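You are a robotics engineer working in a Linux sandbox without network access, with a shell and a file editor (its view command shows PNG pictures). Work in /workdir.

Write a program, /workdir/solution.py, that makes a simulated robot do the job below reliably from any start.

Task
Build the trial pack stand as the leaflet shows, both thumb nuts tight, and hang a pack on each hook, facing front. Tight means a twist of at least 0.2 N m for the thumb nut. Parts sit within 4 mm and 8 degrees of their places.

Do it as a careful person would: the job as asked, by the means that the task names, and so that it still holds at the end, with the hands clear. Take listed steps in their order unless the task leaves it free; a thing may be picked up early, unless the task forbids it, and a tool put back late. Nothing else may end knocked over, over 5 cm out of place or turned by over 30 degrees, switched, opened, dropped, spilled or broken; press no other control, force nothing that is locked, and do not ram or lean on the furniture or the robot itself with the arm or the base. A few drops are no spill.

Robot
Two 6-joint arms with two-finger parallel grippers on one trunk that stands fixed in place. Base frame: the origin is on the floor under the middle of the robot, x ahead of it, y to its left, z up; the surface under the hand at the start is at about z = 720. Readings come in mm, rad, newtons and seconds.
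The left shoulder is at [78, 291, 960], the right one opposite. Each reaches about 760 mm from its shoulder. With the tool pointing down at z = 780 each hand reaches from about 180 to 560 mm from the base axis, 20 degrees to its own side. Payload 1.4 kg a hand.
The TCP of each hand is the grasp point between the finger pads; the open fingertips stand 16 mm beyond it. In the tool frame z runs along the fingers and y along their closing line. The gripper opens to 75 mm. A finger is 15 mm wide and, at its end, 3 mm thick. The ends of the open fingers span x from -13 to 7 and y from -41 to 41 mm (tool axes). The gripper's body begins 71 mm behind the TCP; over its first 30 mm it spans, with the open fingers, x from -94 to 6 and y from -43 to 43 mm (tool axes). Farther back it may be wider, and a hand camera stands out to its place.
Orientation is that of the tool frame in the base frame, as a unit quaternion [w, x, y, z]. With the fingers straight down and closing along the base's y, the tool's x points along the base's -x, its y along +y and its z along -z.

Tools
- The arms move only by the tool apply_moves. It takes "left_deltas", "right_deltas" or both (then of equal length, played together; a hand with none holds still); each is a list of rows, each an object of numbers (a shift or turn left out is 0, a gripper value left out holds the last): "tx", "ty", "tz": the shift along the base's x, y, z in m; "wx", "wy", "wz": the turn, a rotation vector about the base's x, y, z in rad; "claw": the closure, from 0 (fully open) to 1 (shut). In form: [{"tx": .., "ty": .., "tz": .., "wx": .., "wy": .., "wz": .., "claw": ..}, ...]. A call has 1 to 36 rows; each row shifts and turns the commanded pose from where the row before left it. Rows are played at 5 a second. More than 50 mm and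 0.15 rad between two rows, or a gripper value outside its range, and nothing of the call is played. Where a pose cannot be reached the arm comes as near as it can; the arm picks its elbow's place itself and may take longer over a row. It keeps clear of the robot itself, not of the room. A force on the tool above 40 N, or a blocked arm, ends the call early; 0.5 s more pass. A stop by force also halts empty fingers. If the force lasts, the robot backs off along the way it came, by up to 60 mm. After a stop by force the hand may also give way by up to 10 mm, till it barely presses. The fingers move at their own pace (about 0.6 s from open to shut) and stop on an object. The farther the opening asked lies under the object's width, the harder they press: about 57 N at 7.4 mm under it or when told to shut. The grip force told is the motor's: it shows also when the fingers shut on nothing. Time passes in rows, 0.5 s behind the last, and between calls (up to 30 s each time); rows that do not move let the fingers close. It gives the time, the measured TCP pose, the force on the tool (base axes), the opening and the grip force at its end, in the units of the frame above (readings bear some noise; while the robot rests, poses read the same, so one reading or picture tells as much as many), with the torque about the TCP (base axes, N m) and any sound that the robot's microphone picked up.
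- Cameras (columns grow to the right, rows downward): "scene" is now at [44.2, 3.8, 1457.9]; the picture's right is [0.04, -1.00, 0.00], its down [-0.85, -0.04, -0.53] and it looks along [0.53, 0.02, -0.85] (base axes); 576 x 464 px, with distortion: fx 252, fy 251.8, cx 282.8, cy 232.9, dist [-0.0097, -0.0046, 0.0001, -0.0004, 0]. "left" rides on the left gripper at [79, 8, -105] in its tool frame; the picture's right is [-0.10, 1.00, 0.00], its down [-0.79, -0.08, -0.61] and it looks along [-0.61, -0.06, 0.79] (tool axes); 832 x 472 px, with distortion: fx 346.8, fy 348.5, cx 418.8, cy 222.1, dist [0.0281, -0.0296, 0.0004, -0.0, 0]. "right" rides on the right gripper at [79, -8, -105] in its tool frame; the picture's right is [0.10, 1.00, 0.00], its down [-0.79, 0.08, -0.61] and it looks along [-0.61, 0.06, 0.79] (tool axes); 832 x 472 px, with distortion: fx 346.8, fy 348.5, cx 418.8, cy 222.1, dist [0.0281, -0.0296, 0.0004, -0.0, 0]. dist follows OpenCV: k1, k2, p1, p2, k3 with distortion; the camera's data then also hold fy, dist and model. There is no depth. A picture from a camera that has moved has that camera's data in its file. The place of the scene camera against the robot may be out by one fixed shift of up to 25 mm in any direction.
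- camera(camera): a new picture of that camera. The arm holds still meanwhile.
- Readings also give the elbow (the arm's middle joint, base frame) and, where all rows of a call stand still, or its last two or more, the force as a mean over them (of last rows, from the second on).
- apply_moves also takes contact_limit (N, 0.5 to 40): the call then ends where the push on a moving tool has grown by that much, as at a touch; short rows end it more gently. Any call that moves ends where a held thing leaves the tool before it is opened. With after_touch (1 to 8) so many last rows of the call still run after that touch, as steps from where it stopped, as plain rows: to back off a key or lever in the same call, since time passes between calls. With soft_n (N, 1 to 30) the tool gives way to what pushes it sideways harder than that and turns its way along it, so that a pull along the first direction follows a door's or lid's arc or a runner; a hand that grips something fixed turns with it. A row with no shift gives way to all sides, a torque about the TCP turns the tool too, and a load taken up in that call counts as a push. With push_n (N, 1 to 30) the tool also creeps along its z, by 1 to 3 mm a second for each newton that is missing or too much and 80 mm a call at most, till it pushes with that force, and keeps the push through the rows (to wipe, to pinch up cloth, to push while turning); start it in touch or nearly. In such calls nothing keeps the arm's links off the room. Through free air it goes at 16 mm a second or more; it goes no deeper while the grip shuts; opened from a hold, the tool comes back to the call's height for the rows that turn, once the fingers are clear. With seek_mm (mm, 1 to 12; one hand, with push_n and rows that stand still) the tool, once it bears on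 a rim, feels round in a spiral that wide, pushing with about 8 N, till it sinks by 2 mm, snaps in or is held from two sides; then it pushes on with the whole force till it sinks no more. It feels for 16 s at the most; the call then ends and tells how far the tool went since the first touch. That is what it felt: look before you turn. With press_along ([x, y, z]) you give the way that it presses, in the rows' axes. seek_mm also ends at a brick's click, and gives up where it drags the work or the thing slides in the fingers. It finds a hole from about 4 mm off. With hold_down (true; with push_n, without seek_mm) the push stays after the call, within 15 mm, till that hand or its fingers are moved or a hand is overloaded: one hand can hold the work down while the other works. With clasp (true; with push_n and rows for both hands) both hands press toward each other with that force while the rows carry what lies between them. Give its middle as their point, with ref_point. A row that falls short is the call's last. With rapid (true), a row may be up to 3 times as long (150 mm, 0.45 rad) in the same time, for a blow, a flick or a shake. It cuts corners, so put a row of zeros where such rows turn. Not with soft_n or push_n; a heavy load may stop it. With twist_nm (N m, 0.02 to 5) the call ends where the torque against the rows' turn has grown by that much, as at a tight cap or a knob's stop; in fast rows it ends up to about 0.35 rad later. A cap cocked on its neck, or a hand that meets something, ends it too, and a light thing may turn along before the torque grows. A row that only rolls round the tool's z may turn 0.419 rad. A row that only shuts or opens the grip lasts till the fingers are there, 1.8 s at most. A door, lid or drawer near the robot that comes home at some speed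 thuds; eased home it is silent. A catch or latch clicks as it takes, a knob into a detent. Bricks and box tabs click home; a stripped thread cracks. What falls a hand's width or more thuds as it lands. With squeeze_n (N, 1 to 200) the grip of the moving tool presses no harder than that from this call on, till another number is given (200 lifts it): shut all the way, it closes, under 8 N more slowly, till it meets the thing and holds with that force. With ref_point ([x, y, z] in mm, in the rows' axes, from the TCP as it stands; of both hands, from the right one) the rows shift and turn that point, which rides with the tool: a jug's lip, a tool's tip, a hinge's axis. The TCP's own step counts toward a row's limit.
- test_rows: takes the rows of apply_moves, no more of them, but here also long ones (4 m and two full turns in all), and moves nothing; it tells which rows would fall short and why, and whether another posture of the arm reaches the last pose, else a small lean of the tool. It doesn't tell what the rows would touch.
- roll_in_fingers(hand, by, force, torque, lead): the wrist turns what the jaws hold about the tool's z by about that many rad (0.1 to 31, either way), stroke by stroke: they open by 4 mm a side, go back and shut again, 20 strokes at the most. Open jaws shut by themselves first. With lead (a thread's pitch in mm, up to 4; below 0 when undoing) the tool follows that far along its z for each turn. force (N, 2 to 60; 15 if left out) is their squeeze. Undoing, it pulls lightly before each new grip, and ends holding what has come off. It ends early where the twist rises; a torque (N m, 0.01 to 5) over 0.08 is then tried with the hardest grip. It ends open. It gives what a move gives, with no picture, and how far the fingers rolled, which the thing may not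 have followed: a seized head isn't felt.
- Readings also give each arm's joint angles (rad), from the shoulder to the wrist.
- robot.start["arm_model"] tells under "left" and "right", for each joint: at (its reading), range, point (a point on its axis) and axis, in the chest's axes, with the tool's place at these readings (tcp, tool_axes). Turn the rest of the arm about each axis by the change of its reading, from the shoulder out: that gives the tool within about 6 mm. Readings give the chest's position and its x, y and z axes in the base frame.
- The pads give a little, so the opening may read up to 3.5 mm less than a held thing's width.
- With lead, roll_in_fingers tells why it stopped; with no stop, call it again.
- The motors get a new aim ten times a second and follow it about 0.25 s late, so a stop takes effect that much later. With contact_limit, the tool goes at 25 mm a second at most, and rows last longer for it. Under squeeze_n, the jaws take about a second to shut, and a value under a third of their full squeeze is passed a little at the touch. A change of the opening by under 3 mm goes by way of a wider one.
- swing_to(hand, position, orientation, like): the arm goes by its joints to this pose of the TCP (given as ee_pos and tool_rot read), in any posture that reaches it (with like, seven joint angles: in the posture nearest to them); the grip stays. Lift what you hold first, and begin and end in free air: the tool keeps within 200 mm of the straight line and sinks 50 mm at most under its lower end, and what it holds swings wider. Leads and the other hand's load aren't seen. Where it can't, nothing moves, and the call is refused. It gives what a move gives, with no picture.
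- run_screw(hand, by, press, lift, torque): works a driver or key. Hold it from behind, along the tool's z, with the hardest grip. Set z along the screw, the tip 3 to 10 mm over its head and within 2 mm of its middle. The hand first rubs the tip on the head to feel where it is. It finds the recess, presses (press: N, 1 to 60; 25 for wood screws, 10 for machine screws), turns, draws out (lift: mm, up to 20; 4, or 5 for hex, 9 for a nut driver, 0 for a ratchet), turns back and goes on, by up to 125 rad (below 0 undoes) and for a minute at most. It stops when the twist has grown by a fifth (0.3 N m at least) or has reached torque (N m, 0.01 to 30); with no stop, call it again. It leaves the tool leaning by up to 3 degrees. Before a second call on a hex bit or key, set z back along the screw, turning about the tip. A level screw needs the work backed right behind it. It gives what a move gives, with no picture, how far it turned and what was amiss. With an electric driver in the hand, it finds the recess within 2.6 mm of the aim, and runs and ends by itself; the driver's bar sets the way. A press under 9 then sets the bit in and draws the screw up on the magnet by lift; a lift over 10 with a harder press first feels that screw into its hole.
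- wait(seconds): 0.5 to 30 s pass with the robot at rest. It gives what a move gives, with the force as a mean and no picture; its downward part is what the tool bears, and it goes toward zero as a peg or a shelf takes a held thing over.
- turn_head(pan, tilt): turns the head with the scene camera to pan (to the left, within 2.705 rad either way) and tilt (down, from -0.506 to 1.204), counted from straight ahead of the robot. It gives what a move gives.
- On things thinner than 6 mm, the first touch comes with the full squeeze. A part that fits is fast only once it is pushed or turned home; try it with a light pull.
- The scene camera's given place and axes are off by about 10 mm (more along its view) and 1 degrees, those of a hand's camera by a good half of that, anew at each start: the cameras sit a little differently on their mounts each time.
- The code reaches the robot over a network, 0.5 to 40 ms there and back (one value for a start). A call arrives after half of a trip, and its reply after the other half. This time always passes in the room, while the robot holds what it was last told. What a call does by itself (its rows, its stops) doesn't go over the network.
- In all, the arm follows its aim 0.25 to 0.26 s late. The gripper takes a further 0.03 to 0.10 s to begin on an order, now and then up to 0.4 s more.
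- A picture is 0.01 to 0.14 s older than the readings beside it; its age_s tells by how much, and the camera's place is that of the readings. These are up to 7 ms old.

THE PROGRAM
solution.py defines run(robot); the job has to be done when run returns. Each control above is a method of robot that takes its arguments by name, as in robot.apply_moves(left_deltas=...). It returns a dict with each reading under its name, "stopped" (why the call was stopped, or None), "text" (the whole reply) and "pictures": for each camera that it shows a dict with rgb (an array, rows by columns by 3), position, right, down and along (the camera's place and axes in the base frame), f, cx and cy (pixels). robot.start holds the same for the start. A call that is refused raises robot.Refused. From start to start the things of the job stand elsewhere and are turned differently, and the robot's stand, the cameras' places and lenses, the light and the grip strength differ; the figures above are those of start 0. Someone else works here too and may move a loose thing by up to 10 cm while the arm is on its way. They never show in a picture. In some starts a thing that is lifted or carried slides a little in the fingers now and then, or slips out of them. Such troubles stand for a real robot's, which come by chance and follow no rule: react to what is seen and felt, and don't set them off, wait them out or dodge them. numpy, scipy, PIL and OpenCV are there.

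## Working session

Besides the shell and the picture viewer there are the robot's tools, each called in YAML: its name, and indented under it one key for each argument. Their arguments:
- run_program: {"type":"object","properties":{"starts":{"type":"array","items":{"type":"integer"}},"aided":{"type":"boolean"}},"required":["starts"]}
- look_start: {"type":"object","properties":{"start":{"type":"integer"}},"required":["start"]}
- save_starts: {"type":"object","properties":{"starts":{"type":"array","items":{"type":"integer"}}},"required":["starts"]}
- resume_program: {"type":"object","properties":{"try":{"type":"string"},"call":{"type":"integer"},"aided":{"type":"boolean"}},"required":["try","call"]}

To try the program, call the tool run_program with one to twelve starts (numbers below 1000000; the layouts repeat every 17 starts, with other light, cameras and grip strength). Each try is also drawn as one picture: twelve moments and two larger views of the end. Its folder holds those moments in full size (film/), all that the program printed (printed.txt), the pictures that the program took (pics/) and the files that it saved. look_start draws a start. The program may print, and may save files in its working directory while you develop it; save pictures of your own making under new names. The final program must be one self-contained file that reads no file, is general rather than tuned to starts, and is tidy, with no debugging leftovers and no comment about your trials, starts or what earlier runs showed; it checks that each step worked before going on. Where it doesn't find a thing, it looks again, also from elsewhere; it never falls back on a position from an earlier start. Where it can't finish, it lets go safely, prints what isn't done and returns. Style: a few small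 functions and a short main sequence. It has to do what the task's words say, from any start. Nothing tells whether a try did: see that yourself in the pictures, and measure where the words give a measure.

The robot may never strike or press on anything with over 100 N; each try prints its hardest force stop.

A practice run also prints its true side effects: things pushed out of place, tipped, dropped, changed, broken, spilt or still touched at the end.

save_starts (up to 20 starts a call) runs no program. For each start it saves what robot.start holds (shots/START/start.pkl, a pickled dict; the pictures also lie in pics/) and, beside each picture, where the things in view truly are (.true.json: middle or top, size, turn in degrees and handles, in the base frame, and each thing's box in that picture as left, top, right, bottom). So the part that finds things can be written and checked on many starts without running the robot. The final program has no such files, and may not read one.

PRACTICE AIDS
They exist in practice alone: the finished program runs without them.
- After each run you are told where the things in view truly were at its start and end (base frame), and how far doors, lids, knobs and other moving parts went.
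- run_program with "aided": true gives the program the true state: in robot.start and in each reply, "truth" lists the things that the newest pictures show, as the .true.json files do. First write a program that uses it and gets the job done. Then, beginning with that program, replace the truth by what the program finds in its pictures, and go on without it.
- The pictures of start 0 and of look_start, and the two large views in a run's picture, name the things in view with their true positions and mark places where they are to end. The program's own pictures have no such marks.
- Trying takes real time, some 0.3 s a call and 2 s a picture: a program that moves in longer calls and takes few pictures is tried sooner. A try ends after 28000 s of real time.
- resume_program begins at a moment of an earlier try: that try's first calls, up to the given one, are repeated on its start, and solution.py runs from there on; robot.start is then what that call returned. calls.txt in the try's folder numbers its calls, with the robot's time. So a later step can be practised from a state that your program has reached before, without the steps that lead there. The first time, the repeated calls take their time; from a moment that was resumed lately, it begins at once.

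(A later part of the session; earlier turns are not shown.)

```bash
cd /workdir/dev; cat src/e_parts.py src/i_plan.py
```

```text
# ---------------------------------------------------------------- the parts

class Grip:
    """The tool's pose on a part: the point gripped, the frame whose y the jaws close along, the tool's pitch
    in that frame and how far the tool is drawn back so that only the fingertips hold."""

    def __init__(self, point, frame, width, pitch, back=0.0, cost=0.0, fits=True, spare=20):
        self.pose = shift(*point) @ frame @ ry(-pitch) @ DOWN @ shift(0, 0, -back)
        self.centre = shift(0, 0, back)
        self.width, self.opening, self.pitch, self.fits = width, min(75, round(width) + spare), pitch, fits
        self.cost, self.least = cost + back / 12, width - min(4.5, 0.7 * width)


# What tells the two sides of a part apart: the turn that swaps them, the way the front faces, two sets of points on it,
# and a ratio of their brightness that is over one in front and under one behind. A pack has its name at mid height
# in front and a bar code low down behind; a nut has a plain top and a hole below.
Face = namedtuple('Face', 'flip normal points ratio')
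LABEL = Face(rz(180), (0, -1, 0), [(x, -10.1, z) for z in (17.5, 38.5) for x in range(-12, 13, 2)],
             lambda low, middle: low.mean() / middle.mean())
CROWN = Face(shift(0, 0, NUT_HEIGHT) @ rx(180), (0, 0, 1),
             [(x, y, NUT_HEIGHT + 0.1) for radius in (1.2, 7) for x, y in disc(radius, corners=12)],
             lambda middle, ring: 1.4 * middle.mean() / ring.min())


class Kind:
    """A kind of part: its model, the colour it is looked for by, how it can lie (upright first) and be gripped.
    twins: turns that leave it the same. leans: how it may lean when let go and still settle as it should.
    wedged: how it can stick in a gap. height: that of a body which looks much the same upside down."""

    def __init__(self, shape, colour, rests, grips=(), twins=(EYE,), leans=(), wedged=(), height=None, face=None,
                 squeeze=200):
        self.shape, self.colour, self.grips, self.twins, self.squeeze = shape, colour, list(grips), twins, squeeze
        self.face = face
        self.rests, self.wedged = ([self.grounded(pose) for pose in poses] for poses in (rests, wedged))
        self.leans, self.flips = [EYE, *leans], [EYE, shift(0, 0, height) @ rx(180)] if height else [EYE]

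    def grounded(self, pose):
        """A turned pose with the part's middle over the origin and its lowest corner at height zero."""
        return shift(*-apply(pose, self.shape.middle)[:2], -apply(pose, self.shape.corners)[:, 2].min()) @ pose

    def leaning(self, place, lean):
        return shift(*apply(place, self.shape.middle)[:2], TABLE) @ self.grounded(place @ lean)


def post_grips():
    for yaw, pitch, back in product((0, 90, 180, 270), range(-60, 61, 10), (0, 13)):
        yield Grip((0, 0, 106), rz(yaw), 14, pitch, back, abs(pitch - 10) / 30)
    for yaw, pitch, side, height in product((0, 90, 180, 270), (50, 70, 90, 110, 130), (-1, 1), (20, 50, 80, 110)):
        yield Grip((0, 0, height), rz(yaw), 14, pitch * side, 14, 2, False, 14)


def bar_grips():
    for yaw, along, pitch in product((0, 180), (-80, -37, 0, 37, 80), range(-30, 41, 10)):
        eye_in_view = along == -80 and 10 <= pitch <= 30
        yield Grip(apply(rz(yaw), (along, 0, 13)), rz(yaw), 6, pitch, 7, abs(pitch) / 60 + abs(along) / 60, eye_in_view)
    for yaw, along, pitch in product((0, 180), (-103, -37, 0, 37, 103), (-30, 0, 30)):
        yield Grip((along, 0, 8), rz(yaw) @ rx(180), 6, pitch, 9, 2, False, 14)
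        for roll in (-90, 90):
            yield Grip((along, 0, 10), rz(yaw) @ rx(roll), 20, pitch, 14, 2, False, 9)


def nut_grips():
    for yaw, pitch in product(range(0, 360, 15), range(-40, 41, 10)):
        yield Grip((0, 0, 10), rz(yaw), 27, pitch, 9 + abs(pitch) / 12, abs(pitch) / 20, pitch == 0)
    for yaw, pitch, roll in product(range(0, 360, 15), (-20, 0), (-16, 16)):
        yield Grip((0, 0, 10), rz(yaw) @ rx(roll), 28, pitch, 14, 5, False, 11)
    for yaw, pitch, side in product(range(0, 360, 30), (52, 70, 90, 110, 128, 145, 170), (-1, 1)):
        yield Grip((0, 0, 8), rz(yaw), 27, pitch * side, 12, 3, False, 14)


def hook_grips():
    for yaw, pitch in product((0, 180), range(-30, 41, 10)):
        yield Grip((0, 0, -3), rz(yaw), 12.6, pitch, 11 + abs(pitch) / 10, abs(pitch) / 30)
    for yaw, pitch, side in product((0, 180), (52, 60, 75, 90, 105), (-1, 1)):
        yield Grip(apply(rz(yaw), (-4 * side, 0, -2)), rz(yaw), 12.6, pitch * side, 12, 1.5, False)
    for yaw, pitch, side in product((90, 270), (7, 20, 35, 50, 58, 70, 90, 110, 138, 155, 170), (-1, 1)):
        yield Grip((0, -3, -7), rz(yaw), 20, pitch * side, 15, 2.5, False, 12)
    for yaw, pitch in product((90, 270), range(-30, 31, 10)):
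        yield Grip((0, -20, ROD_Z), rz(yaw), 4.4, pitch, 13.5, 5, False, 14)


def pack_grips():
    for yaw, pitch, back in product((90, 270), (*range(-60, 61, 10), 35), (0, 13)):
        yield Grip((0, 0, 47), rz(yaw), 48, pitch, back, abs(pitch - 30) / 40, yaw == 90 and pitch >= 20)
    for yaw, pitch, side in product((90, 270), (75, 90, 105), (-1, 1)):
        yield Grip((0, 0, 35), rz(yaw), 48, pitch * side, 13, 2, False)
    for yaw, pitch in product((0, 180), range(-105, 106, 15)):
        yield Grip((0, 0, 52), rz(yaw), 20, pitch, 8, 3, False)


def base_grips():
    for x, yaw, pitch in product((-SOCKET_X, SOCKET_X), (0, 90, 180, 270), range(-30, 41, 10)):
        yield Grip((x, SOCKET_Y, 25), rz(yaw), 21.2, pitch, 5, abs(pitch) / 40)


def pack_kind(colour):
    rests = [EYE, rx(90), rx(-90), ry(90), ry(-90)]
    return Kind(pack_shape(colour), colour, rests, pack_grips(), face=LABEL, squeeze=20)


BASE = Kind(base_shape(), 'dark', [EYE], base_grips())
HOLDER = Kind(holder_shape(), 'orange', [EYE])
POST = Kind(post_shape(), None, [EYE, rx(90)], post_grips(), [rz(yaw) for yaw in (0, 90, 180, 270)],
            wedged=[rx(77)], height=SHOULDER)
BAR = Kind(bar_shape(), 'dark', [rx(roll) for roll in (0, 90, -90, 153, -153, 180)], bar_grips(), [EYE, rz(180)],
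           leans=[rx(32), rx(-32)], height=BAR_HEIGHT)
NUT = Kind(nut_shape(), 'red', [EYE, rx(90), rx(180)], nut_grips(), [rz(yaw) for yaw in range(0, 360, 15)],
           leans=[rx(18), rx(-18)], wedged=[rx(30), rx(60)], height=NUT_HEIGHT, face=CROWN)
HOOK = Kind(hook_shape(), 'thin', [rx(7), ry(90) @ rz(4), ry(-90) @ rz(-4), ry(180) @ rx(-9), rx(-90)], hook_grips(),
            leans=[rx(16), rx(-16), ry(22), ry(-22)])
POSTS, NUTS = ['left post', 'right post'], ['first nut', 'second nut']
HOOKS, PACKS = ['first hook', 'second hook', 'third hook'], ['orange pack', 'green pack', 'blue pack']
KINDS = {'base': BASE, 'holder': HOLDER, 'bar': BAR, **dict.fromkeys(NUTS, NUT),
         **{name: pack_kind(name.split()[0]) for name in PACKS},
         **dict.fromkeys(POSTS, POST), **dict.fromkeys(HOOKS, HOOK)}
IN_HOLDER = {**{name: shift(x, 60, 10) for name, x in zip(POSTS, (-40, 40))},
             **{name: shift(x, -5, 45) @ rx(1) for name, x in zip(HOOKS, (-52, 0, 52))}}
DECK, ELBOW_ROOM = deck_shape(), elbow_room_shape()


# ---------------------------------------------------------------- planning

HOP, STANDOFF = 6.0, 65.0
NUT_LEVEL, ROD_ROOM, SOCKET_REACH, TRAIL = 918.0, 362.0, 560.0, 260.0
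SHOULDERS = np.array([60 + 300j, 60 - 300j])
NUT_HANDS = dict(zip(NUTS, SIDE))

# One move of a part: where it is to lie, the pose to let it go in, and whether that is the end of its way.
Hop = namedtuple('Hop', 'hand grip place landing last')


def vacancy(things):
    """A map of how far each place is from the footprints of some things."""
    mask = np.ones(GRID.shape[:2], np.uint8)
    for shape, pose in things:
        cv2.fillConvexPoly(mask, cv2.convexHull(cells(apply(pose, shape.corners))[:, ::-1].copy()), 0)
    return depth_in(mask)


def cheapest_way(leave, arrive, goals, direct):
    """The costs of leaving and of arriving hold a row for the start, some for goals and the rest for places between,
    and a column for each grip. Gives the total and the hops as (from, grip, to)."""
    rows = np.arange(len(leave))
    onward, layers, ways = np.where((rows > 0) & (rows <= goals), 0, np.inf), [], []
    for hops in range(4):
        reached = arrive + onward[:, None]
        totals = leave + reached.min(0)
        layers.insert(0, (totals.argmin(1), reached.argmin(0)))
        place, way = 0, []
        for grips, ends in layers:
            way.append((place, grips[place], ends[grips[place]]))
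            place = way[-1][2]
        ways += [(totals[0].min(), way)] if direct or hops else []
        if ways and ways[-1][0] < HOP * (hops + 1):
            break
        onward = np.where(rows > goals, totals.min(1) + HOP, np.inf)
    return min(ways, key=lambda entry: entry[0])


def trail(places, side, goals):
    """The places that the base passes when one socket is drawn straight to a point: it follows like a trailer."""
    arm = complex(side * SOCKET_X, SOCKET_Y)
    lever = np.exp(1j * places[:, 2:] * DEG) * arm
    socket = places[:, :1] + 1j * places[:, 1:2] + lever
    pull = (goals[:, None] - socket) * np.linspace(0, 1, 11)[1:] + 1e-6
    askew = np.angle(lever / pull)
    swing = 2 * np.arctan(np.tan(askew / 2) * np.exp(-abs(pull) / TRAIL)) - askew
    centre = socket + pull - lever * np.exp(1j * swing)
    return np.stack([centre.real, centre.imag, places[:, 2:] + swing / DEG], -1)


def best_strokes(start, sides, costs):
    """Searches, by sampling ever closer round the best, for the points to draw the sockets to in turn.
    Gives the cost and the strokes."""
    mean = np.c_[np.full(len(sides), 440.0), 30 - sides * SOCKET_X]
    deviation = np.where(np.arange(len(sides)) < len(sides) - 2, 140.0, 50)[:, None]
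    for count in [400] + [80] * 4 * len(sides):
        plans, strokes = CHANCE.normal(mean, deviation, (count, len(sides), 2)), [np.broadcast_to(start, (count, 1, 3))]
        for side, goals in zip(sides, (plans @ [1, 1j]).T):
            strokes.append(trail(strokes[-1][:, -1], side, goals))
        ways = np.stack(strokes[1:], 1)
        totals = costs(sides, ways)
        elite = plans[np.argsort(totals)[:10]]
        mean, deviation = elite.mean(0), 0.3 * deviation + 0.7 * elite.std(0)
    return totals.min(), list(zip(sides, ways[totals.argmin()]))


def carried(places, points):
    """Where points of the base are at some places; points are complex numbers."""
    return places[..., :1] + 1j * places[..., 1:2] + np.exp(1j * places[..., 2:] * DEG) * points


class Planner(Eyes):
    """Chooses hands, grips, places to put things aside and the way of the base."""

    def resting_places(self, name, keep_clear, count=240):
        """Free places for a part, each with the pose to let it go in. A part that is upright stays so."""
        kind = KINDS[name]
        manners = [(kind.rests[0], EYE)]
        if self.pose(name)[2, 2] < 0.7:
            manners, count = list(product(kind.rests[:1] * 3 + kind.rests[1:5], kind.leans)), 2 * count
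        free = np.minimum(self.floor + 5, vacancy(self.obstacles(name, *SIDE) + keep_clear))
        spots = CHANCE.permutation(GRID[(free > 25) & (GRID[..., 0] < 580) & (np.abs(GRID[..., 1] - 80) < 400)])
        yaws = flat(self.pose(name))[2] + CHANCE.uniform(-180, 180, 22 * count) * CHANCE.choice((1, 1, 0.2), 22 * count)
        places = ((shift(*spot) @ rz(yaw) @ rest, lean)
                  for yaw, spot, (rest, lean) in zip(yaws, cycle(spots), cycle(manners)))
        roomy = ((place, kind.leaning(place, lean)) for place, lean in places
                 if on_map(free, apply(place, kind.shape.dots)).min() > 20)
        return list(islice(roomy, count))

    def exposure(self, name, place):
        """A cost for leaving a part near the table's edge."""
        return max(0, 130 - on_map(self.inland, apply(place, KINDS[name].shape.corners)).min()) / 50

    def grip_costs(self, grips, places, entry=shift(0, 0, 45), standoff=STANDOFF):
        """For each place the cost of each grip with the left hand, then with the right."""
        tools = places[:, None] @ np.array([grip.pose for grip in grips])
        lowest = np.transpose([(gripper_shape(grip.width).corners @ tools[:, index, 2, :3].T).min(0)
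                               for index, grip in enumerate(grips)])
        costs = np.where(lowest + tools[..., 2, 3] > TABLE + 1, [grip.cost / 2 for grip in grips], np.inf)
        stages = (tools, tools @ shift(0, 0, -standoff), entry @ tools)
        return np.hstack([costs + np.max([self.strain(hand, stage) for stage in stages], 0) for hand in SIDE])

    def tightness(self, name, hand, grip, place, obstacles, backs=(0, 20, 40, STANDOFF)):
        """A cost that grows as the open hand or its arm comes near other things on the way to a grip."""
        bodies, own = [(gripper_shape(round(grip.opening)), EYE)], KINDS[name].shape
        room = 9
        for back in backs:
            tool = place @ grip.pose @ shift(0, 0, -back)
            room = min(room, self.arm_room(hand, self.angles_for(hand, tool), obstacles) - 5)
            room = self.clearance(bodies, tool, obstacles, room, table=False)
            if room < 1.5 or gap(bodies[0][0], tool, own, place, 2) < 1.5:
                return np.inf
        return (9 - room) / 3

    def hardship(self, name, obstacles):
        """The cost of the easiest grip on a part among some things."""
        grips, place, least = KINDS[name].grips, self.pose(name), np.inf
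        for cost, (hand, grip) in zip(self.grip_costs(grips, place[None])[0], product(SIDE, grips)):
            if cost < least:
                least = min(least, cost + self.tightness(name, hand, grip, place, obstacles))
        return least

    def hop_costs(self, name, goals, entry, keep_clear):
        """The poses in which a part is taken up and let go: its own, its goals and places between. With them come
        the costs of doing so with each grip, as far as the arms' reach goes."""
        grips, choices = KINDS[name].grips, list(product(SIDE, KINDS[name].grips))
        between_ = self.resting_places(name, keep_clear, 240 + 120 * min(3, self.setbacks))
        places = np.swapaxes([(pose, pose) for pose in (self.pose(name), *goals)] + between_, 0, 1)
        costs = np.array([self.grip_costs(grips, poses) for poses in places]) + self.whims(len(choices))
        costs[0, 0] += [2.5 * self.mishaps[name, grip.pitch] for _, grip in choices]
        costs[1] += [[self.exposure(name, place) + (not np.allclose(place, let_go))] for place, let_go in zip(*places)]
        costs[1, 1:len(goals) + 1] = self.grip_costs(grips, np.array(goals), entry, 25) + [
            0 if grip.fits and NUT_HANDS.get(name, hand) == hand else np.inf for hand, grip in choices]
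        if self.frames[name].parent in SIDE:
            nearest = min(grips, key=lambda grip: size(untwist(self.frames[name].local @ grip.pose)))
            costs[0, 0] = [0 if choice == (self.frames[name].parent, nearest) else np.inf for choice in choices]
        return places, costs

    def plan(self, name, goals, entry, keep_clear=None):
        """The first hop of the cheapest way for a part to one of its goals, which it enters from the pose entry.
        With keep_clear the part is only put aside. The room for the hand is checked only on the cheapest ways."""
        choices, obstacles = list(product(SIDE, KINDS[name].grips)), self.obstacles(name, *SIDE)
        places, costs = self.hop_costs(name, goals, entry, keep_clear or [])
        checked = np.zeros(costs.shape, bool)
        checked[0, 0] = self.frames[name].parent in SIDE
        for _ in range(1500):
            total, way = cheapest_way(*costs, len(goals), keep_clear is None)
            if total == np.inf:
                break
            stops = [stop for start, column, end in way for stop in ((0, start, column), (1, end, column))]
            fresh = next((stop for stop in stops if not checked[stop]), None)
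            arriving, index, column = fresh or stops[1]
            (hand, grip), place = choices[column], places[arriving, index]
            if not fresh:
                return Hop(hand, grip, *places[:, index], index <= len(goals))
            if index == 0 or index > len(goals):
                costs[fresh] += self.tightness(name, hand, grip, place, obstacles + (keep_clear or []) * bool(index))
            elif keep_clear is None:
                costs[fresh] += (self.tightness(name, hand, grip, place, obstacles)
                                 + self.tightness(name, hand, grip, entry @ place, obstacles, (0, 35)))
            checked[fresh] = True
            costs += 0.02 * ~checked
        raise Hemmed(name)

    def nut_reach(self, hand):
        """How far from its shoulder a hand can point straight down at a nut."""
        reaches = np.arange(380, 421, 4.0)
        tools = np.array([aimed_at((60 + reach, 300 * SIDE[hand], NUT_LEVEL), 0, 0) for reach in reaches])
        return reaches[leeway(self.joints(hand).reading_for(tools)) > 0.08].max(initial=380)

    def awkwardness(self, places):
        """How badly the base, at each place (x, y, yaw), stands for turning its nuts and for hanging its packs."""
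        studs = carried(places, np.array([-1, 1]) * SOCKET_X + 1j * SOCKET_Y)
        tips = carried(places, np.array([-1, 1]) * HOOK_PITCH + 1j * (SOCKET_Y + ROD_TIP[1]))
        beyond = abs(studs - SHOULDERS) - [self.nut_reach(hand) for hand in SIDE]
        faults = np.maximum(0, beyond / 12) ** 2 + np.maximum(0, (ROD_ROOM - tips.real) / 15) ** 2
        return (((places[..., 2] + 270) % 360 - 180) / 25) ** 2 + faults.sum(-1)

    def drag_rating(self, loose):
        """A function that gives the costs of ways for the base: for coming near fixed things, for the arms' reach,
        for the loose parts that have to make way, and for where the ways end."""
        holder = vacancy([(HOLDER.shape, self.pose('holder'))])
        fixed = np.min([self.room, self.floor + 20, self.inland + 15, holder], 0)
        rim = BASE.shape.dots[BASE.shape.dots[:, 2] == FEET][::3]
        room_now = on_map(fixed, apply(self.pose('base'), rim)).min()
        outlines = {name: apply(self.pose(name), dots[::len(dots) // 8])[:, :2] @ [1, 1j]
                    for name in loose for dots in [KINDS[name].shape.dots]}

        def costs(sides, ways):
            points = carried(ways, rim[:, :2] @ [1, 1j])
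            room = on_map(fixed, np.stack([points.real, points.imag], -1)).min(3)
            cost = (np.maximum(0, 22 - room) ** 2).mean((1, 2)) / 25 + (np.maximum(0, 25 - room[:, -1, -1]) / 10) ** 2
            cost += (np.maximum(0, min(12, room_now) - room.min((1, 2))) / 5) ** 2
            sockets = carried(ways, (sides * SOCKET_X + 1j * SOCKET_Y)[:, None, None])
            lengths = abs(sockets[:, :, -1, 0] - sockets[:, :, 0, 0])
            strain = np.maximum(abs(sockets - SHOULDERS).min(3) - SOCKET_REACH, 260 - sockets[..., 0].real).clip(0)
            cost += (0.5 + lengths / 400 + (strain.max(2) / 40) ** 2).sum(1)
            for name, outline in outlines.items():
                local = (outline - carried(ways, 0)) * np.exp(-1j * ways[..., 2:] * DEG)
                apart = np.maximum(abs(local.real) - 140, abs(local.imag) - 60).min((1, 2, 3))
                cost += np.clip((28 - apart) / 10, 0, 1) * (3 if name in HOOKS else 0.8)
            return cost + self.awkwardness(ways[:, -1, -1])
        return costs

    def base_way(self):
        """Strokes, each a socket's side and places (x, y, yaw), that drag the base to where the job is within reach."""
        start = flat(self.pose('base'))
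        loose = [name for name in self.parts if name not in self.family('base') + self.family('holder')]
        costs = self.drag_rating(loose)
        found = [best_strokes(start, first * (-1) ** np.arange(count), costs)
                 for count, first, _ in product((1, 2, 3, 4, 5), (-1, 1), range(3))]
        for _, strokes in sorted(found, key=lambda entry: entry[0] + self.whims(1)[0] / 2):
            with suppress(Setback):
                for begin, (side, way) in zip([start] + [way[-1] for _, way in strokes], strokes):
                    self.socket_grip(side, begin, way, loose)
                return strokes
        raise Setback('there is no way for the base')

    def socket_grip(self, side, start, way, cleared=()):
        """The hand and the grip on a socket that drag the base farthest along a way, and the number of places."""
        grips = [grip for grip in BASE.grips if grip.pose[0, 3] * side > 0]
        places = np.array([on_table(place) for place in (start, *way)])
        obstacles, best = self.obstacles('base', *SIDE, *cleared), (-9, None, None, 0)
        costs = self.grip_costs(grips, places) + self.whims(2 * len(grips))
        reaches = np.cumprod(costs < np.inf, 0).sum(0) - 1
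        merits = 2 * reaches - np.where(np.arange(len(places))[:, None] <= reaches, costs, 0).max(0)
        for column in np.argsort(-merits):
            hand, grip, merit = list(SIDE)[column // len(grips)], grips[column % len(grips)], merits[column]
            if merit <= best[0]:
                break
            merit -= self.tightness('base', hand, grip, places[0], obstacles + self.riders('base'))
            bodies, count = [(gripper_shape(round(grip.opening)), EYE)], 0
            for tool in places[1:reaches[column] + 1] @ grip.pose if merit > best[0] else ():
                room = self.arm_room(hand, self.angles_for(hand, tool), obstacles)
                if self.clearance(bodies, tool, obstacles, room, table=False) < 8:
                    break
                count += 1
            if count and merit - 2 * (reaches[column] - count) > best[0]:
                best = (merit - 2 * (reaches[column] - count), hand, grip, count)
        if not best[3]:
            raise Setback('the base cannot be gripped')
        return best[1:]

    def riders(self, name):
        return [(KINDS[part].shape, self.pose(part)) for part in self.family(name)[1:]]
```

```bash
cd /workdir/dev; cat src/j_hands.py src/l_job.py
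```

```text
# ---------------------------------------------------------------- taking and leaving things

class Hands(Planner):
    """Takes parts up, carries them and lets them go."""

    def seat(self, name):
        return self.pose(SEATS[name][0]) @ SEATS[name][1]

    def grasp(self, name, hand, grip):
        """Shuts a hand on a part, looking twice on the way."""
        self.park(OTHER[hand])
        self.travel(hand, self.pose(name) @ grip.pose @ shift(0, 0, -STANDOFF), grip.opening)
        for back in (27, 0):
            if name not in self.look(hand):
                self.sure -= set(self.family(name) + [self.frames[name].parent])
                self.withdraw(hand, 40 - back)
                raise Setback(f'the {name} is not where it was')
            goal = self.pose(name) @ grip.pose @ shift(0, 0, -back)
            self.glide(hand, goal, tolerance=0.8 + back / 20, contact_limit=22)
        self.jaws(hand, 0, squeeze_n=KINDS[name].squeeze)
        self.touched.add(name)
        if not grip.least < self.openings[hand] < grip.width + 1.5:
            self.loosen(name, SHIFTED)
            self.sure.discard(name)
            self.let_go(hand, grip)
            raise Setback(f'the fingers did not close on the {name} as they should')

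    def way_out(self, name, tool):
        """How a part is lifted: off the rod if it hangs on one, else straight up or, under the bar, aslant."""
        if self.frames[name].parent in HOOKS:
            return self.pose(name)[:3, :3] @ ENTRIES[name][:3, 3]
        ways, hand = [(0, 0, 45), (0, 0, 8) - 40 * tool[:3, 2]], [(gripper_shape(40), EYE)]
        rooms = [self.clearance(hand, shift(*way) @ tool, self.obstacles(name, *SIDE), 5) for way in ways]
        return ways[int(self.askew(name) and rooms[1] > rooms[0])]

    def pick_up(self, name, hand, grip):
        lift = self.way_out(name, self.pose(name) @ grip.pose)
        try:
            self.grasp(name, hand, grip)
        except Setback:
            self.mishaps[name, grip.pitch] += 1
            raise
        pads = self.pose(hand) @ grip.centre
        askew = untwist(inv(pads) @ self.pose(name) @ grip.pose @ grip.centre)
        pose = pads @ twist(askew * [1, 0, 1, 0, 1, 0]) @ inv(grip.pose @ grip.centre)
        self.place(name, hand, pose, spread(1.2, 0.3, 1.2, 0.7, 2, 0.7), pads)
        self.grips[hand] = grip
        self.glide(hand, shift(*lift) @ self.pose(hand), leg=16, rounds=0)
        self.check_load(hand)

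    def allow_slide(self, hand, shifted, turned, sunk):
        """Allows for a part having shifted, turned and sunk between the pads, by some mm and degrees."""
        name, pads = self.held(hand), self.pose(hand) @ self.grips[hand].centre
        down = sunk * np.r_[pads[2, :3] * [1, 0, 1], 0, 0, 0]
        slide = spread(shifted, shifted / 10, shifted, turned / 10, turned, turned / 10)
        self.loosen(name, slide + np.outer(down, down), pads)

    def check_load(self, hand):
        """Looks at a part in the hand; tells whether it could be made out."""
        name = self.held(hand)
        if self.openings[hand] < self.grips[hand].least:
            self.lose(name)
            raise Setback(f'the {name} has slipped out of the hand')
        for amount in (1, 2, 3):
            self.allow_slide(hand, amount, 3 * amount, 6 * amount)
            if name in self.look(hand):
                return True
        return False

    def lose(self, name):
        """Takes a part to have fallen down."""
        self.place(name, 'table', shift(*self.pose(name)[:2, 3], TABLE) @ KINDS[name].rests[0], SHIFTED)
        self.sure -= {part for part in self.parts if norm((self.pose(part) - self.pose(name))[:2, 3]) < 120}
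        self.facing[name] = 0.0
        self.fallen.add(name)
        self.lost.add(name)

    def tool_for(self, hand, pose):
        """Where a hand has to be for the part in it to be at a pose."""
        return pose @ inv(self.frames[self.held(hand)].local)

    def withdraw(self, hand, distance):
        """Draws a hand back along its fingers, as far as the arm's reach allows."""
        while distance > 15 and leeway(inverse(hand, self.reading(hand) @ shift(0, 0, -distance))) < 0:
            distance -= 5
        self.play(hand, [np.r_[-distance * self.pose(hand)[:3, 2], 0, 0, 0]], pace=15)

    def let_go(self, hand, grip):
        self.jaws(hand, grip.opening, squeeze_n=200)
        self.withdraw(hand, STANDOFF)

    def set_down(self, hand, place, landing):
        name = self.held(hand)
        self.travel(hand, self.tool_for(hand, shift(0, 0, 40) @ landing))
        self.check_load(hand)
        self.glide(hand, self.tool_for(hand, shift(0, 0, 4) @ landing), tolerance=1.2)
        self.play(hand, [[0, 0, -5.5, 0, 0, 0]], pace=3)
        self.place(name, 'table', place, SHIFTED)
        self.let_go(hand, self.grips[hand])
        self.sure.discard(name)
        self.look(hand)
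        if name not in self.sure and not self.examine(name):
            self.locate(name)

    def unload(self, hand):
        """Puts what a hand holds down wherever there is room."""
        name = self.held(hand)
        if not name:
            return
        cost = lambda poses: self.strain(hand, self.tool_for(hand, poses[1])) + self.exposure(name, poses[1])
        for place, landing in sorted(self.resting_places(name, []), key=cost):
            tool = self.tool_for(hand, landing)
            if self.clearance(self.bodies(hand)[:1], tool, self.obstacles(hand)) > 1:
                with suppress(Blocked):
                    return self.set_down(hand, place, landing)

    def take(self, name, goals, entry, keep_clear=None):
        """Has a part in a hand for the next hop of its way, and gives that hop."""
        if name not in map(self.held, SIDE):
            self.find(name)
            hop = self.plan(name, goals, entry, keep_clear)
            self.pick_up(name, hop.hand, hop.grip)
        self.heed_face(name)
        hop = self.plan(name, goals, entry, keep_clear or ([] if self.unread(name) else None))
        self.park(OTHER[hop.hand])
        return hop

    def fetch(self, name):
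        """Takes a part so that it can be fitted, putting it down and taking it anew if need be. Gives the hand."""
        for _ in range(7):
            seat = self.seat(name)
            hop = self.take(name, [seat @ twin for twin in KINDS[name].twins], seat @ ENTRIES[name] @ inv(seat))
            if hop.last:
                self.swap(name, inv(hop.place) @ seat)
                return hop.hand
            self.set_down(hop.hand, hop.place, hop.landing)
        raise Setback(f'the {name} cannot be gripped as it has to be')

    def put_aside(self, name, *keep_clear):
        """Moves a part to a free place from which it can go to its seat later."""
        places = self.base_places or [self.pose('base')]
        goals = [finished(name, places[-1]) @ twin for twin in KINDS[name].twins]
        keep_clear = [*keep_clear, *((BASE.shape, place) for place in places), *stand_before(name, places[-1])]
        hop = self.take(name, goals, EYE, keep_clear)
        self.set_down(hop.hand, hop.place, hop.landing)

    def make_room(self, name):
        """Puts aside a loose part that lies near one that cannot be taken."""
        middle = apply(self.pose(name), KINDS[name].shape.middle)
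        others = [part for part in self.parts
                  if self.frames[part].parent in ('table', 'holder') and part not in (name, *TRAYS, *POSTS)]
        near = {part: norm(apply(self.pose(part), KINDS[part].shape.dots) - middle, axis=1).min() + 40 * whim
                for part, whim in zip(others, self.whims(len(others)))}
        if min(near.values(), default=np.inf) < 150 and not any(map(self.held, SIDE)):
            self.put_aside(min(near, key=near.get), (ELBOW_ROOM, shift(*middle[:2], TABLE)))

    def drag_base(self, side, way):
        """Drags the base along a way by one socket, watching how it twists between the fingers.
        Tells whether it has come out as planned."""
        ends = lambda place: carried(place, np.array([-140, 140]))
        near = lambda place, limit: abs(ends(flat(self.pose('base'))) - ends(place)).max() < limit
        while len(way) and not near(way[-1], 8):
            hand, grip, count = self.socket_grip(side, flat(self.pose('base')), way)
            self.grasp('base', hand, grip)
            offset = inv(on_table(flat(self.pose('base')))) @ self.pose(hand)
            led = lambda: on_table(flat(self.pose(hand) @ inv(offset)))
            for place in [*way[:count][::-1][::2][::-1], way[count - 1]]:
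                lag = inv(led()) @ on_table(flat(self.pose('base')))
                stopped = self.play(hand, [self.miss(hand, on_table(place) @ offset)], pace=12)
                self.place('base', 'table', led() @ lag, spread(2, 2, 0.5, 0.3, 0.3, 4), shift(*self.pose(hand)[:3, 3]))
                if stopped or 'base' not in self.look(hand) or self.openings[hand] > grip.width + 2.5:
                    break
            self.loosen('base', spread(5, 5, 0.3, 0.2, 0.2, 3))
            self.let_go(hand, grip)
            self.sure.discard('base')
            self.find('base')
            if not near(way[count - 1], 25):
                return False
            way = way[count:]
        return True
# ---------------------------------------------------------------- the job

class Job(Fitter):
    """The steps of the leaflet, each checked and, if need be, tried again."""

    def __init__(self, robot):
        super().__init__(robot)
        self.grips, self.watched, self.tight = {}, None, set()
        self.base_places = []

    def set_base(self):
        """Brings the base to where both arms can work on it, after clearing its way."""
        self.find('base')
        for tolerance in (2, 2, 3, 4, 6, 9):
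            self.keep_track()
            now = self.awkwardness(flat(self.pose('base')))
            strokes = self.base_way() if now > tolerance else None
            if strokes is None or now < self.awkwardness(strokes[-1][1][-1]) + tolerance:
                return
            self.clear_way([on_table(place) for _, way in strokes for place in way[1::2]])
            all(self.drag_base(*stroke) for stroke in strokes)
        raise Setback('the base has not got to its place')

    def loose_parts(self):
        return [name for name in SEATS if name in self.parts and self.frames[name].parent in ('table', *SIDE)]

    def keep_track(self):
        """Looks for the loose parts that may not be in their places any more. Tells whether there were any."""
        astray = [name for name in self.loose_parts() if name not in self.sure and not any(map(self.held, SIDE))]
        for name in astray:
            self.attempt(self.find, name)
        return bool(astray)

    def clear_way(self, places):
        """Puts aside what lies where the base is going to pass."""
        self.base_places = places
        room = vacancy([(BASE.shape, place) for place in places])
        for name in self.loose_parts():
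            if on_map(room, apply(self.pose(name), KINDS[name].shape.dots)).min() < 16 or name in map(self.held, SIDE):
                self.put_aside(name)
        self.base_places = []

    def clear_stand(self):
        """Puts aside what the stand would hem in as it grows."""
        self.keep_track()
        now = [(KINDS[name].shape, self.pose(name)) for name in TRAYS] + [(DECK, EYE)] + self.riders('base')
        for name in self.loose_parts():
            if self.hardship(name, now + stand_before(name, self.pose('base'))) > self.hardship(name, now) + 1.5:
                self.attempt(self.put_aside, name)

    def done(self, name):
        if name not in self.parts or self.frames[name].parent != SEATS[name][0]:
            return False
        x, y, z, *angles = untwist(self.offset(name))
        if name in NUTS:
            return name in self.tight
        if name in PACKS:
            return abs(y) < 18 and max(abs(x), abs(z)) < 8 and norm(angles) < 20 * DEG and self.facing[name] > 0
        return -8 < z < 3 and max(abs(x), abs(y)) < (8 if name == 'bar' else 5) and norm(angles) < 8 * DEG

    def fit(self, name):
        self.find('base')
        if self.keep_track():
            self.clear_stand()
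        if name not in map(self.held, SIDE):
            self.find(name)
        if not self.done(name):
            getattr(self, 'fit_' + name.split()[-1])(name)
        if not self.done(name) and not (self.examine(name) and self.done(name)):
            raise Setback(f'the {name} does not sit as it should')

    def recover(self):
        """Gets the hands clear after a setback; a held part is drawn out of its seat but kept."""
        self.watched = None
        for hand in sorted(SIDE, key=lambda hand: bool(self.held(hand))):
            with suppress(Setback):
                name = self.held(hand)
                if name:
                    self.check_load(hand)
                    if norm(self.offset(name)[:3, 3]) < norm(ENTRIES[name][:3, 3]):
                        self.glide(hand, self.tool_for(hand, self.seat(name) @ ENTRIES[name]), leg=12, rounds=1)
            if not self.held(hand):
                if self.clearance(self.bodies(hand), self.pose(hand), self.obstacles(hand)) < 15:
                    self.jaws(hand, min(75, self.openings[hand] + 14), squeeze_n=200)
                    self.withdraw(hand, 40)
                self.give_way(hand)

    def attempt(self, step, *arguments):
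        """Does a step that the job may get on without."""
        try:
            step(*arguments)
        except (Setback, self.robot.Refused):
            self.recover()

    def change_grips(self):
        """Puts down what the hands hold, to take it in another way."""
        for hand in filter(self.held, SIDE):
            self.mishaps[self.held(hand), self.grips[hand].pitch] += 1
            self.unload(hand)

    def persist(self, step, *arguments):
        """Does a step, with some new tries after setbacks."""
        for self.setbacks in range(8):
            try:
                return step(*arguments)
            except (Setback, self.robot.Refused) as setback:
                print(f'Setback: {setback}.')
                self.sure -= {'base', *arguments}
                self.recover()
                if isinstance(setback, Hemmed) and self.setbacks:
                    self.attempt(self.make_room, setback.name)
                if self.setbacks in (2, 5):
                    self.attempt(self.change_grips)
        raise Setback('too many setbacks')

    def inspect(self):
        """Looks at the stand from the front; a pack that does not hang there any more is to be hung anew."""
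        stand = self.pose('bar') @ shift(0, -30, -30)
        self.park('right')
        sight = stand[:3, :3] @ (0, 0.85, -0.5)
        seen = self.peer('left', stand[:3, 3], lambda rays: -5 * rays @ sight, backs=(120, 170))
        for name in PACKS:
            if name not in (seen or ()) and not self.examine(name):
                self.lose(name)

    def finish(self):
        """Empties the hands, gets them clear and tells how things stand."""
        for hand in SIDE:
            for step in (self.unload, self.park):
                with suppress(Setback):
                    self.persist(step, hand)
        left_over = [name for name in SEATS if not self.done(name)]
        print(f'Not done: {", ".join(left_over)}.' if left_over else 'The stand is built and the packs hang on it.')


def run(robot):
    job = Job(robot)
    with suppress(Setback):
        for step in (job.survey, job.take_stock, job.set_base, job.clear_stand):
            job.persist(step)
        for name in SEATS:
            job.persist(job.fit, name)
        job.persist(job.inspect)
        for name in PACKS:
            job.persist(job.fit, name)
    job.finish()
```

```bash
cd /workdir/dev; cat src/b_shapes.py; cat lib.py; cat lg
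```

```text
# ---------------------------------------------------------------- models

def box(x0, x1, y0, y1):
    return np.array([[x0, y0], [x1, y0], [x1, y1], [x0, y1]], float)


def square(half, x=0, y=0):
    return box(x - half, x + half, y - half, y + half)


def disc(radius, x=0, y=0, corners=20):
    angles = np.arange(corners) * 2 * np.pi / corners
    return np.c_[x + radius * np.cos(angles), y + radius * np.sin(angles)]


def level(outline, z, frame=EYE):
    return apply(frame, np.c_[outline, np.full(len(outline), z)])


class Shape:
    """Convex solids, the edges that a camera sees on them and spots of known colour."""

    def __init__(self, spacing, contrast=8):
        self.spacing, self.contrast = spacing, contrast
        self.solids, self.hulls, self.rims, self.lines, self.marks = [], [], [], [], []

    def edge(self, start, end, face, other_face, seen=True, smooth=False):
        length = norm(end - start)
        count = max(1, int(length / self.spacing + 0.6))
        self.rims += list(np.linspace(start, end, 2 + int(length / max(7, self.spacing))))
        for t in (np.arange(count) + 0.5) / count if seen else ():
            point = start + t * (end - start)
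            self.lines.append(np.r_[point, (end - start) / length, face, other_face, smooth, length / count])

    def outline(self, outline, z, frame=EYE):
        points = level(outline, z + 0.01, frame)
        for start, end in zip(points, np.roll(points, -1, 0)):
            self.edge(start, end, frame[:3, 2], frame[:3, 2])

    def prism(self, outline, z0, z1, frame=EYE, top=None, seen='bottom top sides'):
        low, high = level(outline, z0, frame), level(outline if top is None else top, z1, frame)
        self.solids.append(np.unique(ConvexHull(np.r_[low, high]).equations.round(5), axis=0))
        self.hulls.append(np.linspace(low, high, 5).reshape(-1, 3))
        faces, up = unit(np.cross(np.roll(low, -1, 0) - low, high - low)), frame[:3, 2]
        for i in range(len(low)):
            self.edge(low[i - 1], low[i], faces[i - 1], -up, 'bottom' in seen)
            self.edge(high[i - 1], high[i], faces[i - 1], up, 'top' in seen)
            self.edge(low[i], high[i], faces[i - 1], faces[i], 'sides' in seen, faces[i - 1] @ faces[i] > 0.8)

    def paint(self, colour, xs, ys, z, frame=EYE):
        for point in level(list(product(xs, ys)), z + 0.01, frame):
            self.marks.append(np.r_[point, frame[:3, 2], COLOURS.index(colour)])

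    def finish(self):
        lines, marks = np.reshape(self.lines, (-1, 14)), np.reshape(self.marks, (-1, 7))
        self.points, self.along, self.faces = lines[:, :3], lines[:, 3:6], lines[:, 6:12].reshape(-1, 2, 3)
        self.smooth, self.lengths = lines[:, 12] > 0, lines[:, 13]
        self.spots, self.spot_faces, self.colours = marks[:, :3], marks[:, 3:6], marks[:, 6].astype(int)
        self.planes = np.vstack(self.solids)
        self.firsts = np.cumsum([0] + [len(solid) for solid in self.solids[:-1]])
        rims = np.array(self.rims)
        self.dots = rims[np.unique((rims / 2.5).round(), axis=0, return_index=True)[1]]
        self.corners = rims[ConvexHull(rims).vertices]
        self.low, self.high = rims.min(0), rims.max(0)
        self.middle = (self.low + self.high) / 2
        self.radius = norm(rims - self.middle, axis=1).max()
        return self

    def distance(self, points, limit, radii=0):
        """How near the nearest point or ball comes, up to a limit."""
        near = np.maximum(self.low - points, points - self.high).max(1) < limit + radii
        if not near.any():
            return limit
        heights = self.planes[:, :3] @ points[near].T + self.planes[:, 3:] - np.broadcast_to(radii, len(near))[near]
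        return min(limit, np.maximum.reduceat(heights, self.firsts).min())

    def hides(self, eye, points, grown=-0.2):
        height = self.planes[:, :3] @ eye + self.planes[:, 3] - grown
        rate = (points - eye) @ self.planes[:, :3].T + 1e-9
        enter = np.maximum.reduceat(np.where(rate < 0, -height / rate, 0), self.firsts, 1)
        leave = np.minimum.reduceat(np.where(rate > 0, -height / rate, 1), self.firsts, 1)
        return (np.maximum(enter, 0) < np.minimum(leave, 1)).any(1)

    def facing(self, eye, most=1000):
        """The edge points and the spots that an eye at this place sees."""
        cosines = (unit(eye - self.points)[:, None] * self.faces).sum(2)
        edges = np.flatnonzero(np.where(self.smooth, cosines.prod(1) < 0, cosines.max(1) > 0.03))
        edges = edges[::1 + len(edges) // most]
        spots = np.flatnonzero((unit(eye - self.spots) * self.spot_faces).sum(1) > 0.15)
        return edges[~self.hides(eye, self.points[edges])], spots[~self.hides(eye, self.spots[spots])]


def gap(shape, pose, other, other_pose, limit=30.0):
    """The clearance between two shapes, up to a limit."""
    offset = inv(other_pose) @ pose
    if norm(apply(offset, shape.middle) - other.middle) > shape.radius + other.radius + limit:
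        return limit
    limit = other.distance(apply(offset, shape.dots), limit)
    return shape.distance(apply(inv(offset), other.dots), limit) if limit > 0 else limit


COLOURS = ['red', 'orange', 'green', 'blue', 'dark', 'pale', 'thin']
FEET, PLATE, SOCKET_X, SOCKET_Y, SOCKET_TOP = 3.0, 8.0, 122.0, 30.0, 38.0
SHOULDER, STUD_TOP, BAR_HEIGHT, NUT_HEIGHT = 130.0, 158.0, 20.0, 16.0
HOOK_PITCH, ROD_Z, ROD_TIP, HOLE_TOP = 73.0, -14.0, np.array([0, -62.3, -8.5]), 88.0


def base_shape():
    shape = Shape(6)
    shape.prism(square(3), 0, FEET, seen='')
    shape.prism(box(-140, 140, -60, 60), FEET, PLATE)
    shape.outline(box(-100, 100, -55.1, -28.8), PLATE + 0.3)
    shape.paint('red', np.linspace(-90, 90, 10), [-48, -36], PLATE)
    shape.paint('dark', np.linspace(-125, 125, 9), [-10, 48], PLATE)
    shape.spacing = 4
    for x in (-SOCKET_X, SOCKET_X):
        shape.prism(square(10.6, x, SOCKET_Y), PLATE, SOCKET_TOP)
        shape.outline(square(7.4, x, SOCKET_Y), SOCKET_TOP)
    return shape.finish()


def holder_shape():
    shape = Shape(6)
    shape.prism(box(-75, 75, -85, 85), 0, 10)
    shape.prism(box(-72, 72, -8, -2), 10, 45)
    for x in (-40, 40):
        shape.prism(square(14, x, 60), 10, 28)
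    shape.paint('orange', [-66, -26, 26, 66], [-76, -45, 30, 76], 10)
    shape.paint('pale', [-88, 88], [-60, 0, 60], 0)
    shape.paint('pale', [-50, 0, 50], [-98, 110], 0)
    return shape.finish()


def post_shape():
    shape = Shape(5)
    shape.prism(square(7), 0, SHOULDER, seen='sides')
    shape.prism(disc(3, corners=12), SHOULDER, STUD_TOP, seen='top sides')
    shape.spacing = 1.5
    shape.prism(square(7), 0, SHOULDER, seen='bottom top')
    return shape.finish()


def bar_shape():
    shape = Shape(4)
    shape.prism(box(-113.5, 113.5, -3, 3), 0, BAR_HEIGHT, seen='bottom top')
    shape.spacing = 1.8
    for x in (-SOCKET_X, SOCKET_X):
        shape.prism(disc(9, x), 0, BAR_HEIGHT)
        shape.outline(disc(3.5, x, corners=10), BAR_HEIGHT)
        shape.outline(disc(3.5, x, corners=10), 0, rx(180))
    for hook, side in product((-HOOK_PITCH, 0, HOOK_PITCH), (-14.5, 14.5)):
        stop = np.array([[-3, 0.1], [3, 0.1], [1.5, 3], [-1.5, 3]]) + [hook + side, BAR_HEIGHT]
        shape.prism(stop, -3, 3, rx(90), seen='sides')
    for frame, z in ((rx(90), 3), (rz(180) @ rx(90), 3)):
        shape.paint('dark', np.linspace(-105, 105, 8), [10], z, frame)
    shape.paint('dark', [-128, -100, -73, -37, 0, 37, 73, 100, 128], [0], BAR_HEIGHT)
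    shape.paint('pale', [-100, -50, 0, 50, 100], [-24, 24], 0)
    shape.paint('pale', [-148, 148], [0], 0)
    return shape.finish()


def nut_shape():
    shape = Shape(2)
    shape.prism(disc(13.5, corners=32), 0, NUT_HEIGHT)
    shape.outline(disc(3.2, corners=14), 0, rx(180))
    shape.paint('red', [-6, 6], [-6, 6], NUT_HEIGHT)
    shape.paint('red', [-6, 6], [-6, 6], 0, rx(180))
    for yaw in range(0, 360, 45):
        shape.paint('red', [0], [8], 13.5, rz(yaw) @ rx(90))
        shape.paint('pale', [23], [0], 0, rz(yaw))
    return shape.finish()


def hook_shape():
    """The origin lies on the top of the bar that the hook hangs on."""
    shape = Shape(2, contrast=5)
    for yaw, length in ((0, 18.7), (180, 22)):
        leg = np.array([[3.3, 2.6 - length], [6.3, -length], [6.3, 1.5], [3.3, 1.5]])
        shape.prism(leg, -10, 10, rz(yaw + 90) @ rx(90), seen='')
        for start, end, face in ((leg[3] - [0, 1.5], leg[0], [0, -1, 0]), (leg[0], leg[1], [0, -0.65, -0.76]),
                                 (leg[1], leg[2] + [0, 1.5], [0, 1, 0])):
            for x in (-10, 10):
                shape.edge(*apply(rz(yaw), [(x, *start), (x, *end), face, (x / 10, 0, 0)]))
        shape.edge(*apply(rz(yaw), [(-10, *leg[1]), (10, *leg[1]), (0, 1, 0), (0, -0.65, -0.76)]))
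    shape.prism(box(-10, 10, -6.3, 6.3), 0, 3, seen='top')
    shape.prism(disc(2.2, 0, ROD_Z, 12), 6.3, 52.5, rx(90), seen='sides')
    shape.prism(disc(2.2, corners=12), 0, 11.3, shift(0, -52.5, ROD_Z) @ rx(60.7), seen='top sides')
    for roll in range(0, 360, 90):
        shape.paint('thin', [0], [-16, -25, -34, -43, -52], 2.2, shift(0, 0, ROD_Z) @ ry(roll))
    return shape.finish()


def pack_shape(colour):
    shape = Shape(3.5)
    shape.prism(box(-24, 24, -10, 10), 0, 66)
    shape.prism(np.array([[-24, 66], [24, 66], [24, 91], [21, 94], [-21, 94], [-24, 91]]), -1, 1, rx(90))
    for side in (EYE, rz(180)):
        shape.outline(box(-21.2, 21.2, 15.8, 57), 10, side @ rx(90))
        shape.paint(colour, [-12, 12], [62], 10, side @ rx(90))
        shape.outline(np.array([[-12, 74.4], [12, 74.4], [0, HOLE_TOP]]), 1, side @ rx(90))
        shape.paint(colour, [-17, 17], [72, 86], 1, side @ rx(90))
        shape.paint(colour, [0], [12, 33, 54], 24, side @ rz(90) @ rx(90))
        shape.paint(colour, [-14, 14], [6], 66, side)
        shape.paint('pale', [-14, 14], [32], 10, side @ rx(90))
    return shape.finish()


@lru_cache(None)
def gripper_shape(opening, with_arm=True):
    """Fingers, palm and, with_arm, the motors and the camera; in the tool's frame."""
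    shape = Shape(22)
    for side in (-1, 1):
        slices = [(z, box(back, 7, *sorted([side * opening / 2, side * (opening / 2 + thick)])))
                  for z, back, thick in ((-57, -92, 26), (-33, -49, 16), (-12, -29, 7.5), (16, -5, 3))]
        for (z0, wide), (z1, narrow) in zip(slices, slices[1:]):
            shape.prism(wide, z0, z1, top=narrow, seen='')
    shape.prism(box(-94, 8, -opening / 2 - 26, opening / 2 + 26), -68, -57, seen='')
    shape.prism(box(-94, 8, -45, 45), -101, -57, seen='')
    if with_arm:
        shape.prism(disc(40, -44, corners=8), -200, -101, seen='')
        shape.prism(box(-10, 98, -20, 20), -124, -86, seen='')
    return shape.finish()


@lru_cache(None)
def fingers_shape(opening):
    """The outlines of the fingers as the hand's camera sees them."""
    shape = Shape(2.5)
    shape.prism(square(1), -500, -499, seen='')
    front = np.array([1.0, 0, 0])
    outer = [[6, 2.57, 14], [6, 5.08, 0], [6, 7.7, -14], [6, 10.28, -20], [6, 16.55, -35], [6, 21.2, -46]]
    inner = [[-5.76, 0.09, 14], [-12.07, -0.03, 6], [-18.83, 0, -2], [-31.18, 0.9, -15], [-44.36, 1.8, -30]]
    for side, line in product((-1, 1), (outer, inner)):
        line = (np.array(line) + [0, opening / 2, 0]) * [1, side, 1]
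        for start, end in zip(line, line[1:]):
            shape.edge(start, end, front, front)
    return shape.finish()


def elbow_room_shape():
    """The room that a hand needs around a part."""
    shape = Shape(30)
    shape.prism(disc(120, corners=8), 0, 5, seen='')
    return shape.finish()


def deck_shape():
    """The plate and the columns that the arms stand on, with the distance that the robot keeps from them."""
    shape = Shape(12)
    shape.prism(box(0, 166, -520, 520), 795, 866, seen='')
    for side in SIDE.values():
        shape.prism(disc(70, 60, 300 * side, 12), 866, 1000, seen='')
    return shape.finish()


import glob as _g,os as _o
_d=_o.path.dirname(_o.path.abspath(__file__))
for _f in sorted(_g.glob(_d+'/src/*.py')): exec(compile(open(_f).read(),_f,'exec'))
exec(open(_d+'/dbg.py').read())
def offline(f):
    import pickle
    n,d,fr,gr=pickle.load(open(f,'rb'));job=object.__new__(Job);job.__dict__.update(d);job.frames={};job.grips={};job.setbacks=0
    for k,(t,dd) in fr.items(): o=object.__new__(globals()[t]);o.__dict__.update(dd);job.frames[k]=o
    for h,dd in gr.items(): o=object.__new__(Grip);o.__dict__.update(dd);job.grips[h]=o
    job.base_places=[];job.__dict__.setdefault('fallen',set(HOOKS))
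    job.__dict__.setdefault('lost',set());job.__dict__.setdefault('absences',Counter());job.__dict__.setdefault('mishaps',Counter());job.facing={**dict.fromkeys(KINDS,1.0),**d.get('facing',{})};job.__dict__.setdefault('touched',set())
    if 'inland' not in d: job.inland=depth_in(job.table)-40
    return job
def raw(run,n):
    d=pickle.load(open(glob.glob(f'/workdir/runs/{run}*')[0]+f'/raw_{n:04d}.pkl','rb'));job=object.__new__(Job);job.frames={}
    for k,(t,dd) in d.pop('frames').items(): o=object.__new__(globals()[t]);o.__dict__.update(dd);job.frames[k]=o
    job.fallen=set(HOOKS);job.facing=dict.fromkeys(KINDS,1.0);job.__dict__.update(d);d['pic']['rgb']=cv2.imdecode(d['pic']['rgb'],1);job.view=View(d['pic'],d['camera']);return job
def scat(panels,f='/tmp/a.png',S=420):
    ims=[]
    for x,y,c,t in panels:
        im=np.full((S,S,3),255,np.uint8);x,y,c=map(np.asarray,(x,y,c));n=lambda v:(v-v.min())/(np.ptp(v)+1e-9)
        col=cv2.applyColorMap((n(c)*255).astype(np.uint8)[:,None],cv2.COLORMAP_JET)[:,0]
        for k in range(6):
            u=int(40+k/5*(S-60));cv2.line(im,(u,20),(u,S-40),(220,)*3);cv2.line(im,(40,S-u),(S-20,S-u),(220,)*3)
            cv2.putText(im,f'{x.min()+k/5*np.ptp(x):.0f}',(u-12,S-22),0,.4,0);cv2.putText(im,f'{y.min()+k/5*np.ptp(y):.0f}',(2,S-u+4),0,.4,0)
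        for a,b,k in zip(n(x),n(y),col): cv2.circle(im,(int(40+a*(S-60)),int(S-40-b*(S-60))),2,k.tolist(),-1)
        cv2.putText(im,f'{t} c:{c.min():.0f}..{c.max():.0f}',(40,14),0,.45,0);ims.append(im)
    cv2.imwrite(f,np.hstack(ims))
#!/bin/sh
# lg RUN [from-regex]: compact log
grep -v '^    #[0-9]* apply\| on table \| on holder \|^  File\|~~\|^    [a-z]' /workdir/runs/$1*/log.txt | sed -n "/${2:-.}/,\$p" | sed 's/  */ /g; s/^[0-9]*s //; s/ camera//' | grep -v ' glide \|^ -> [0-9.]*$' | cut -c1-${3:-150}
```

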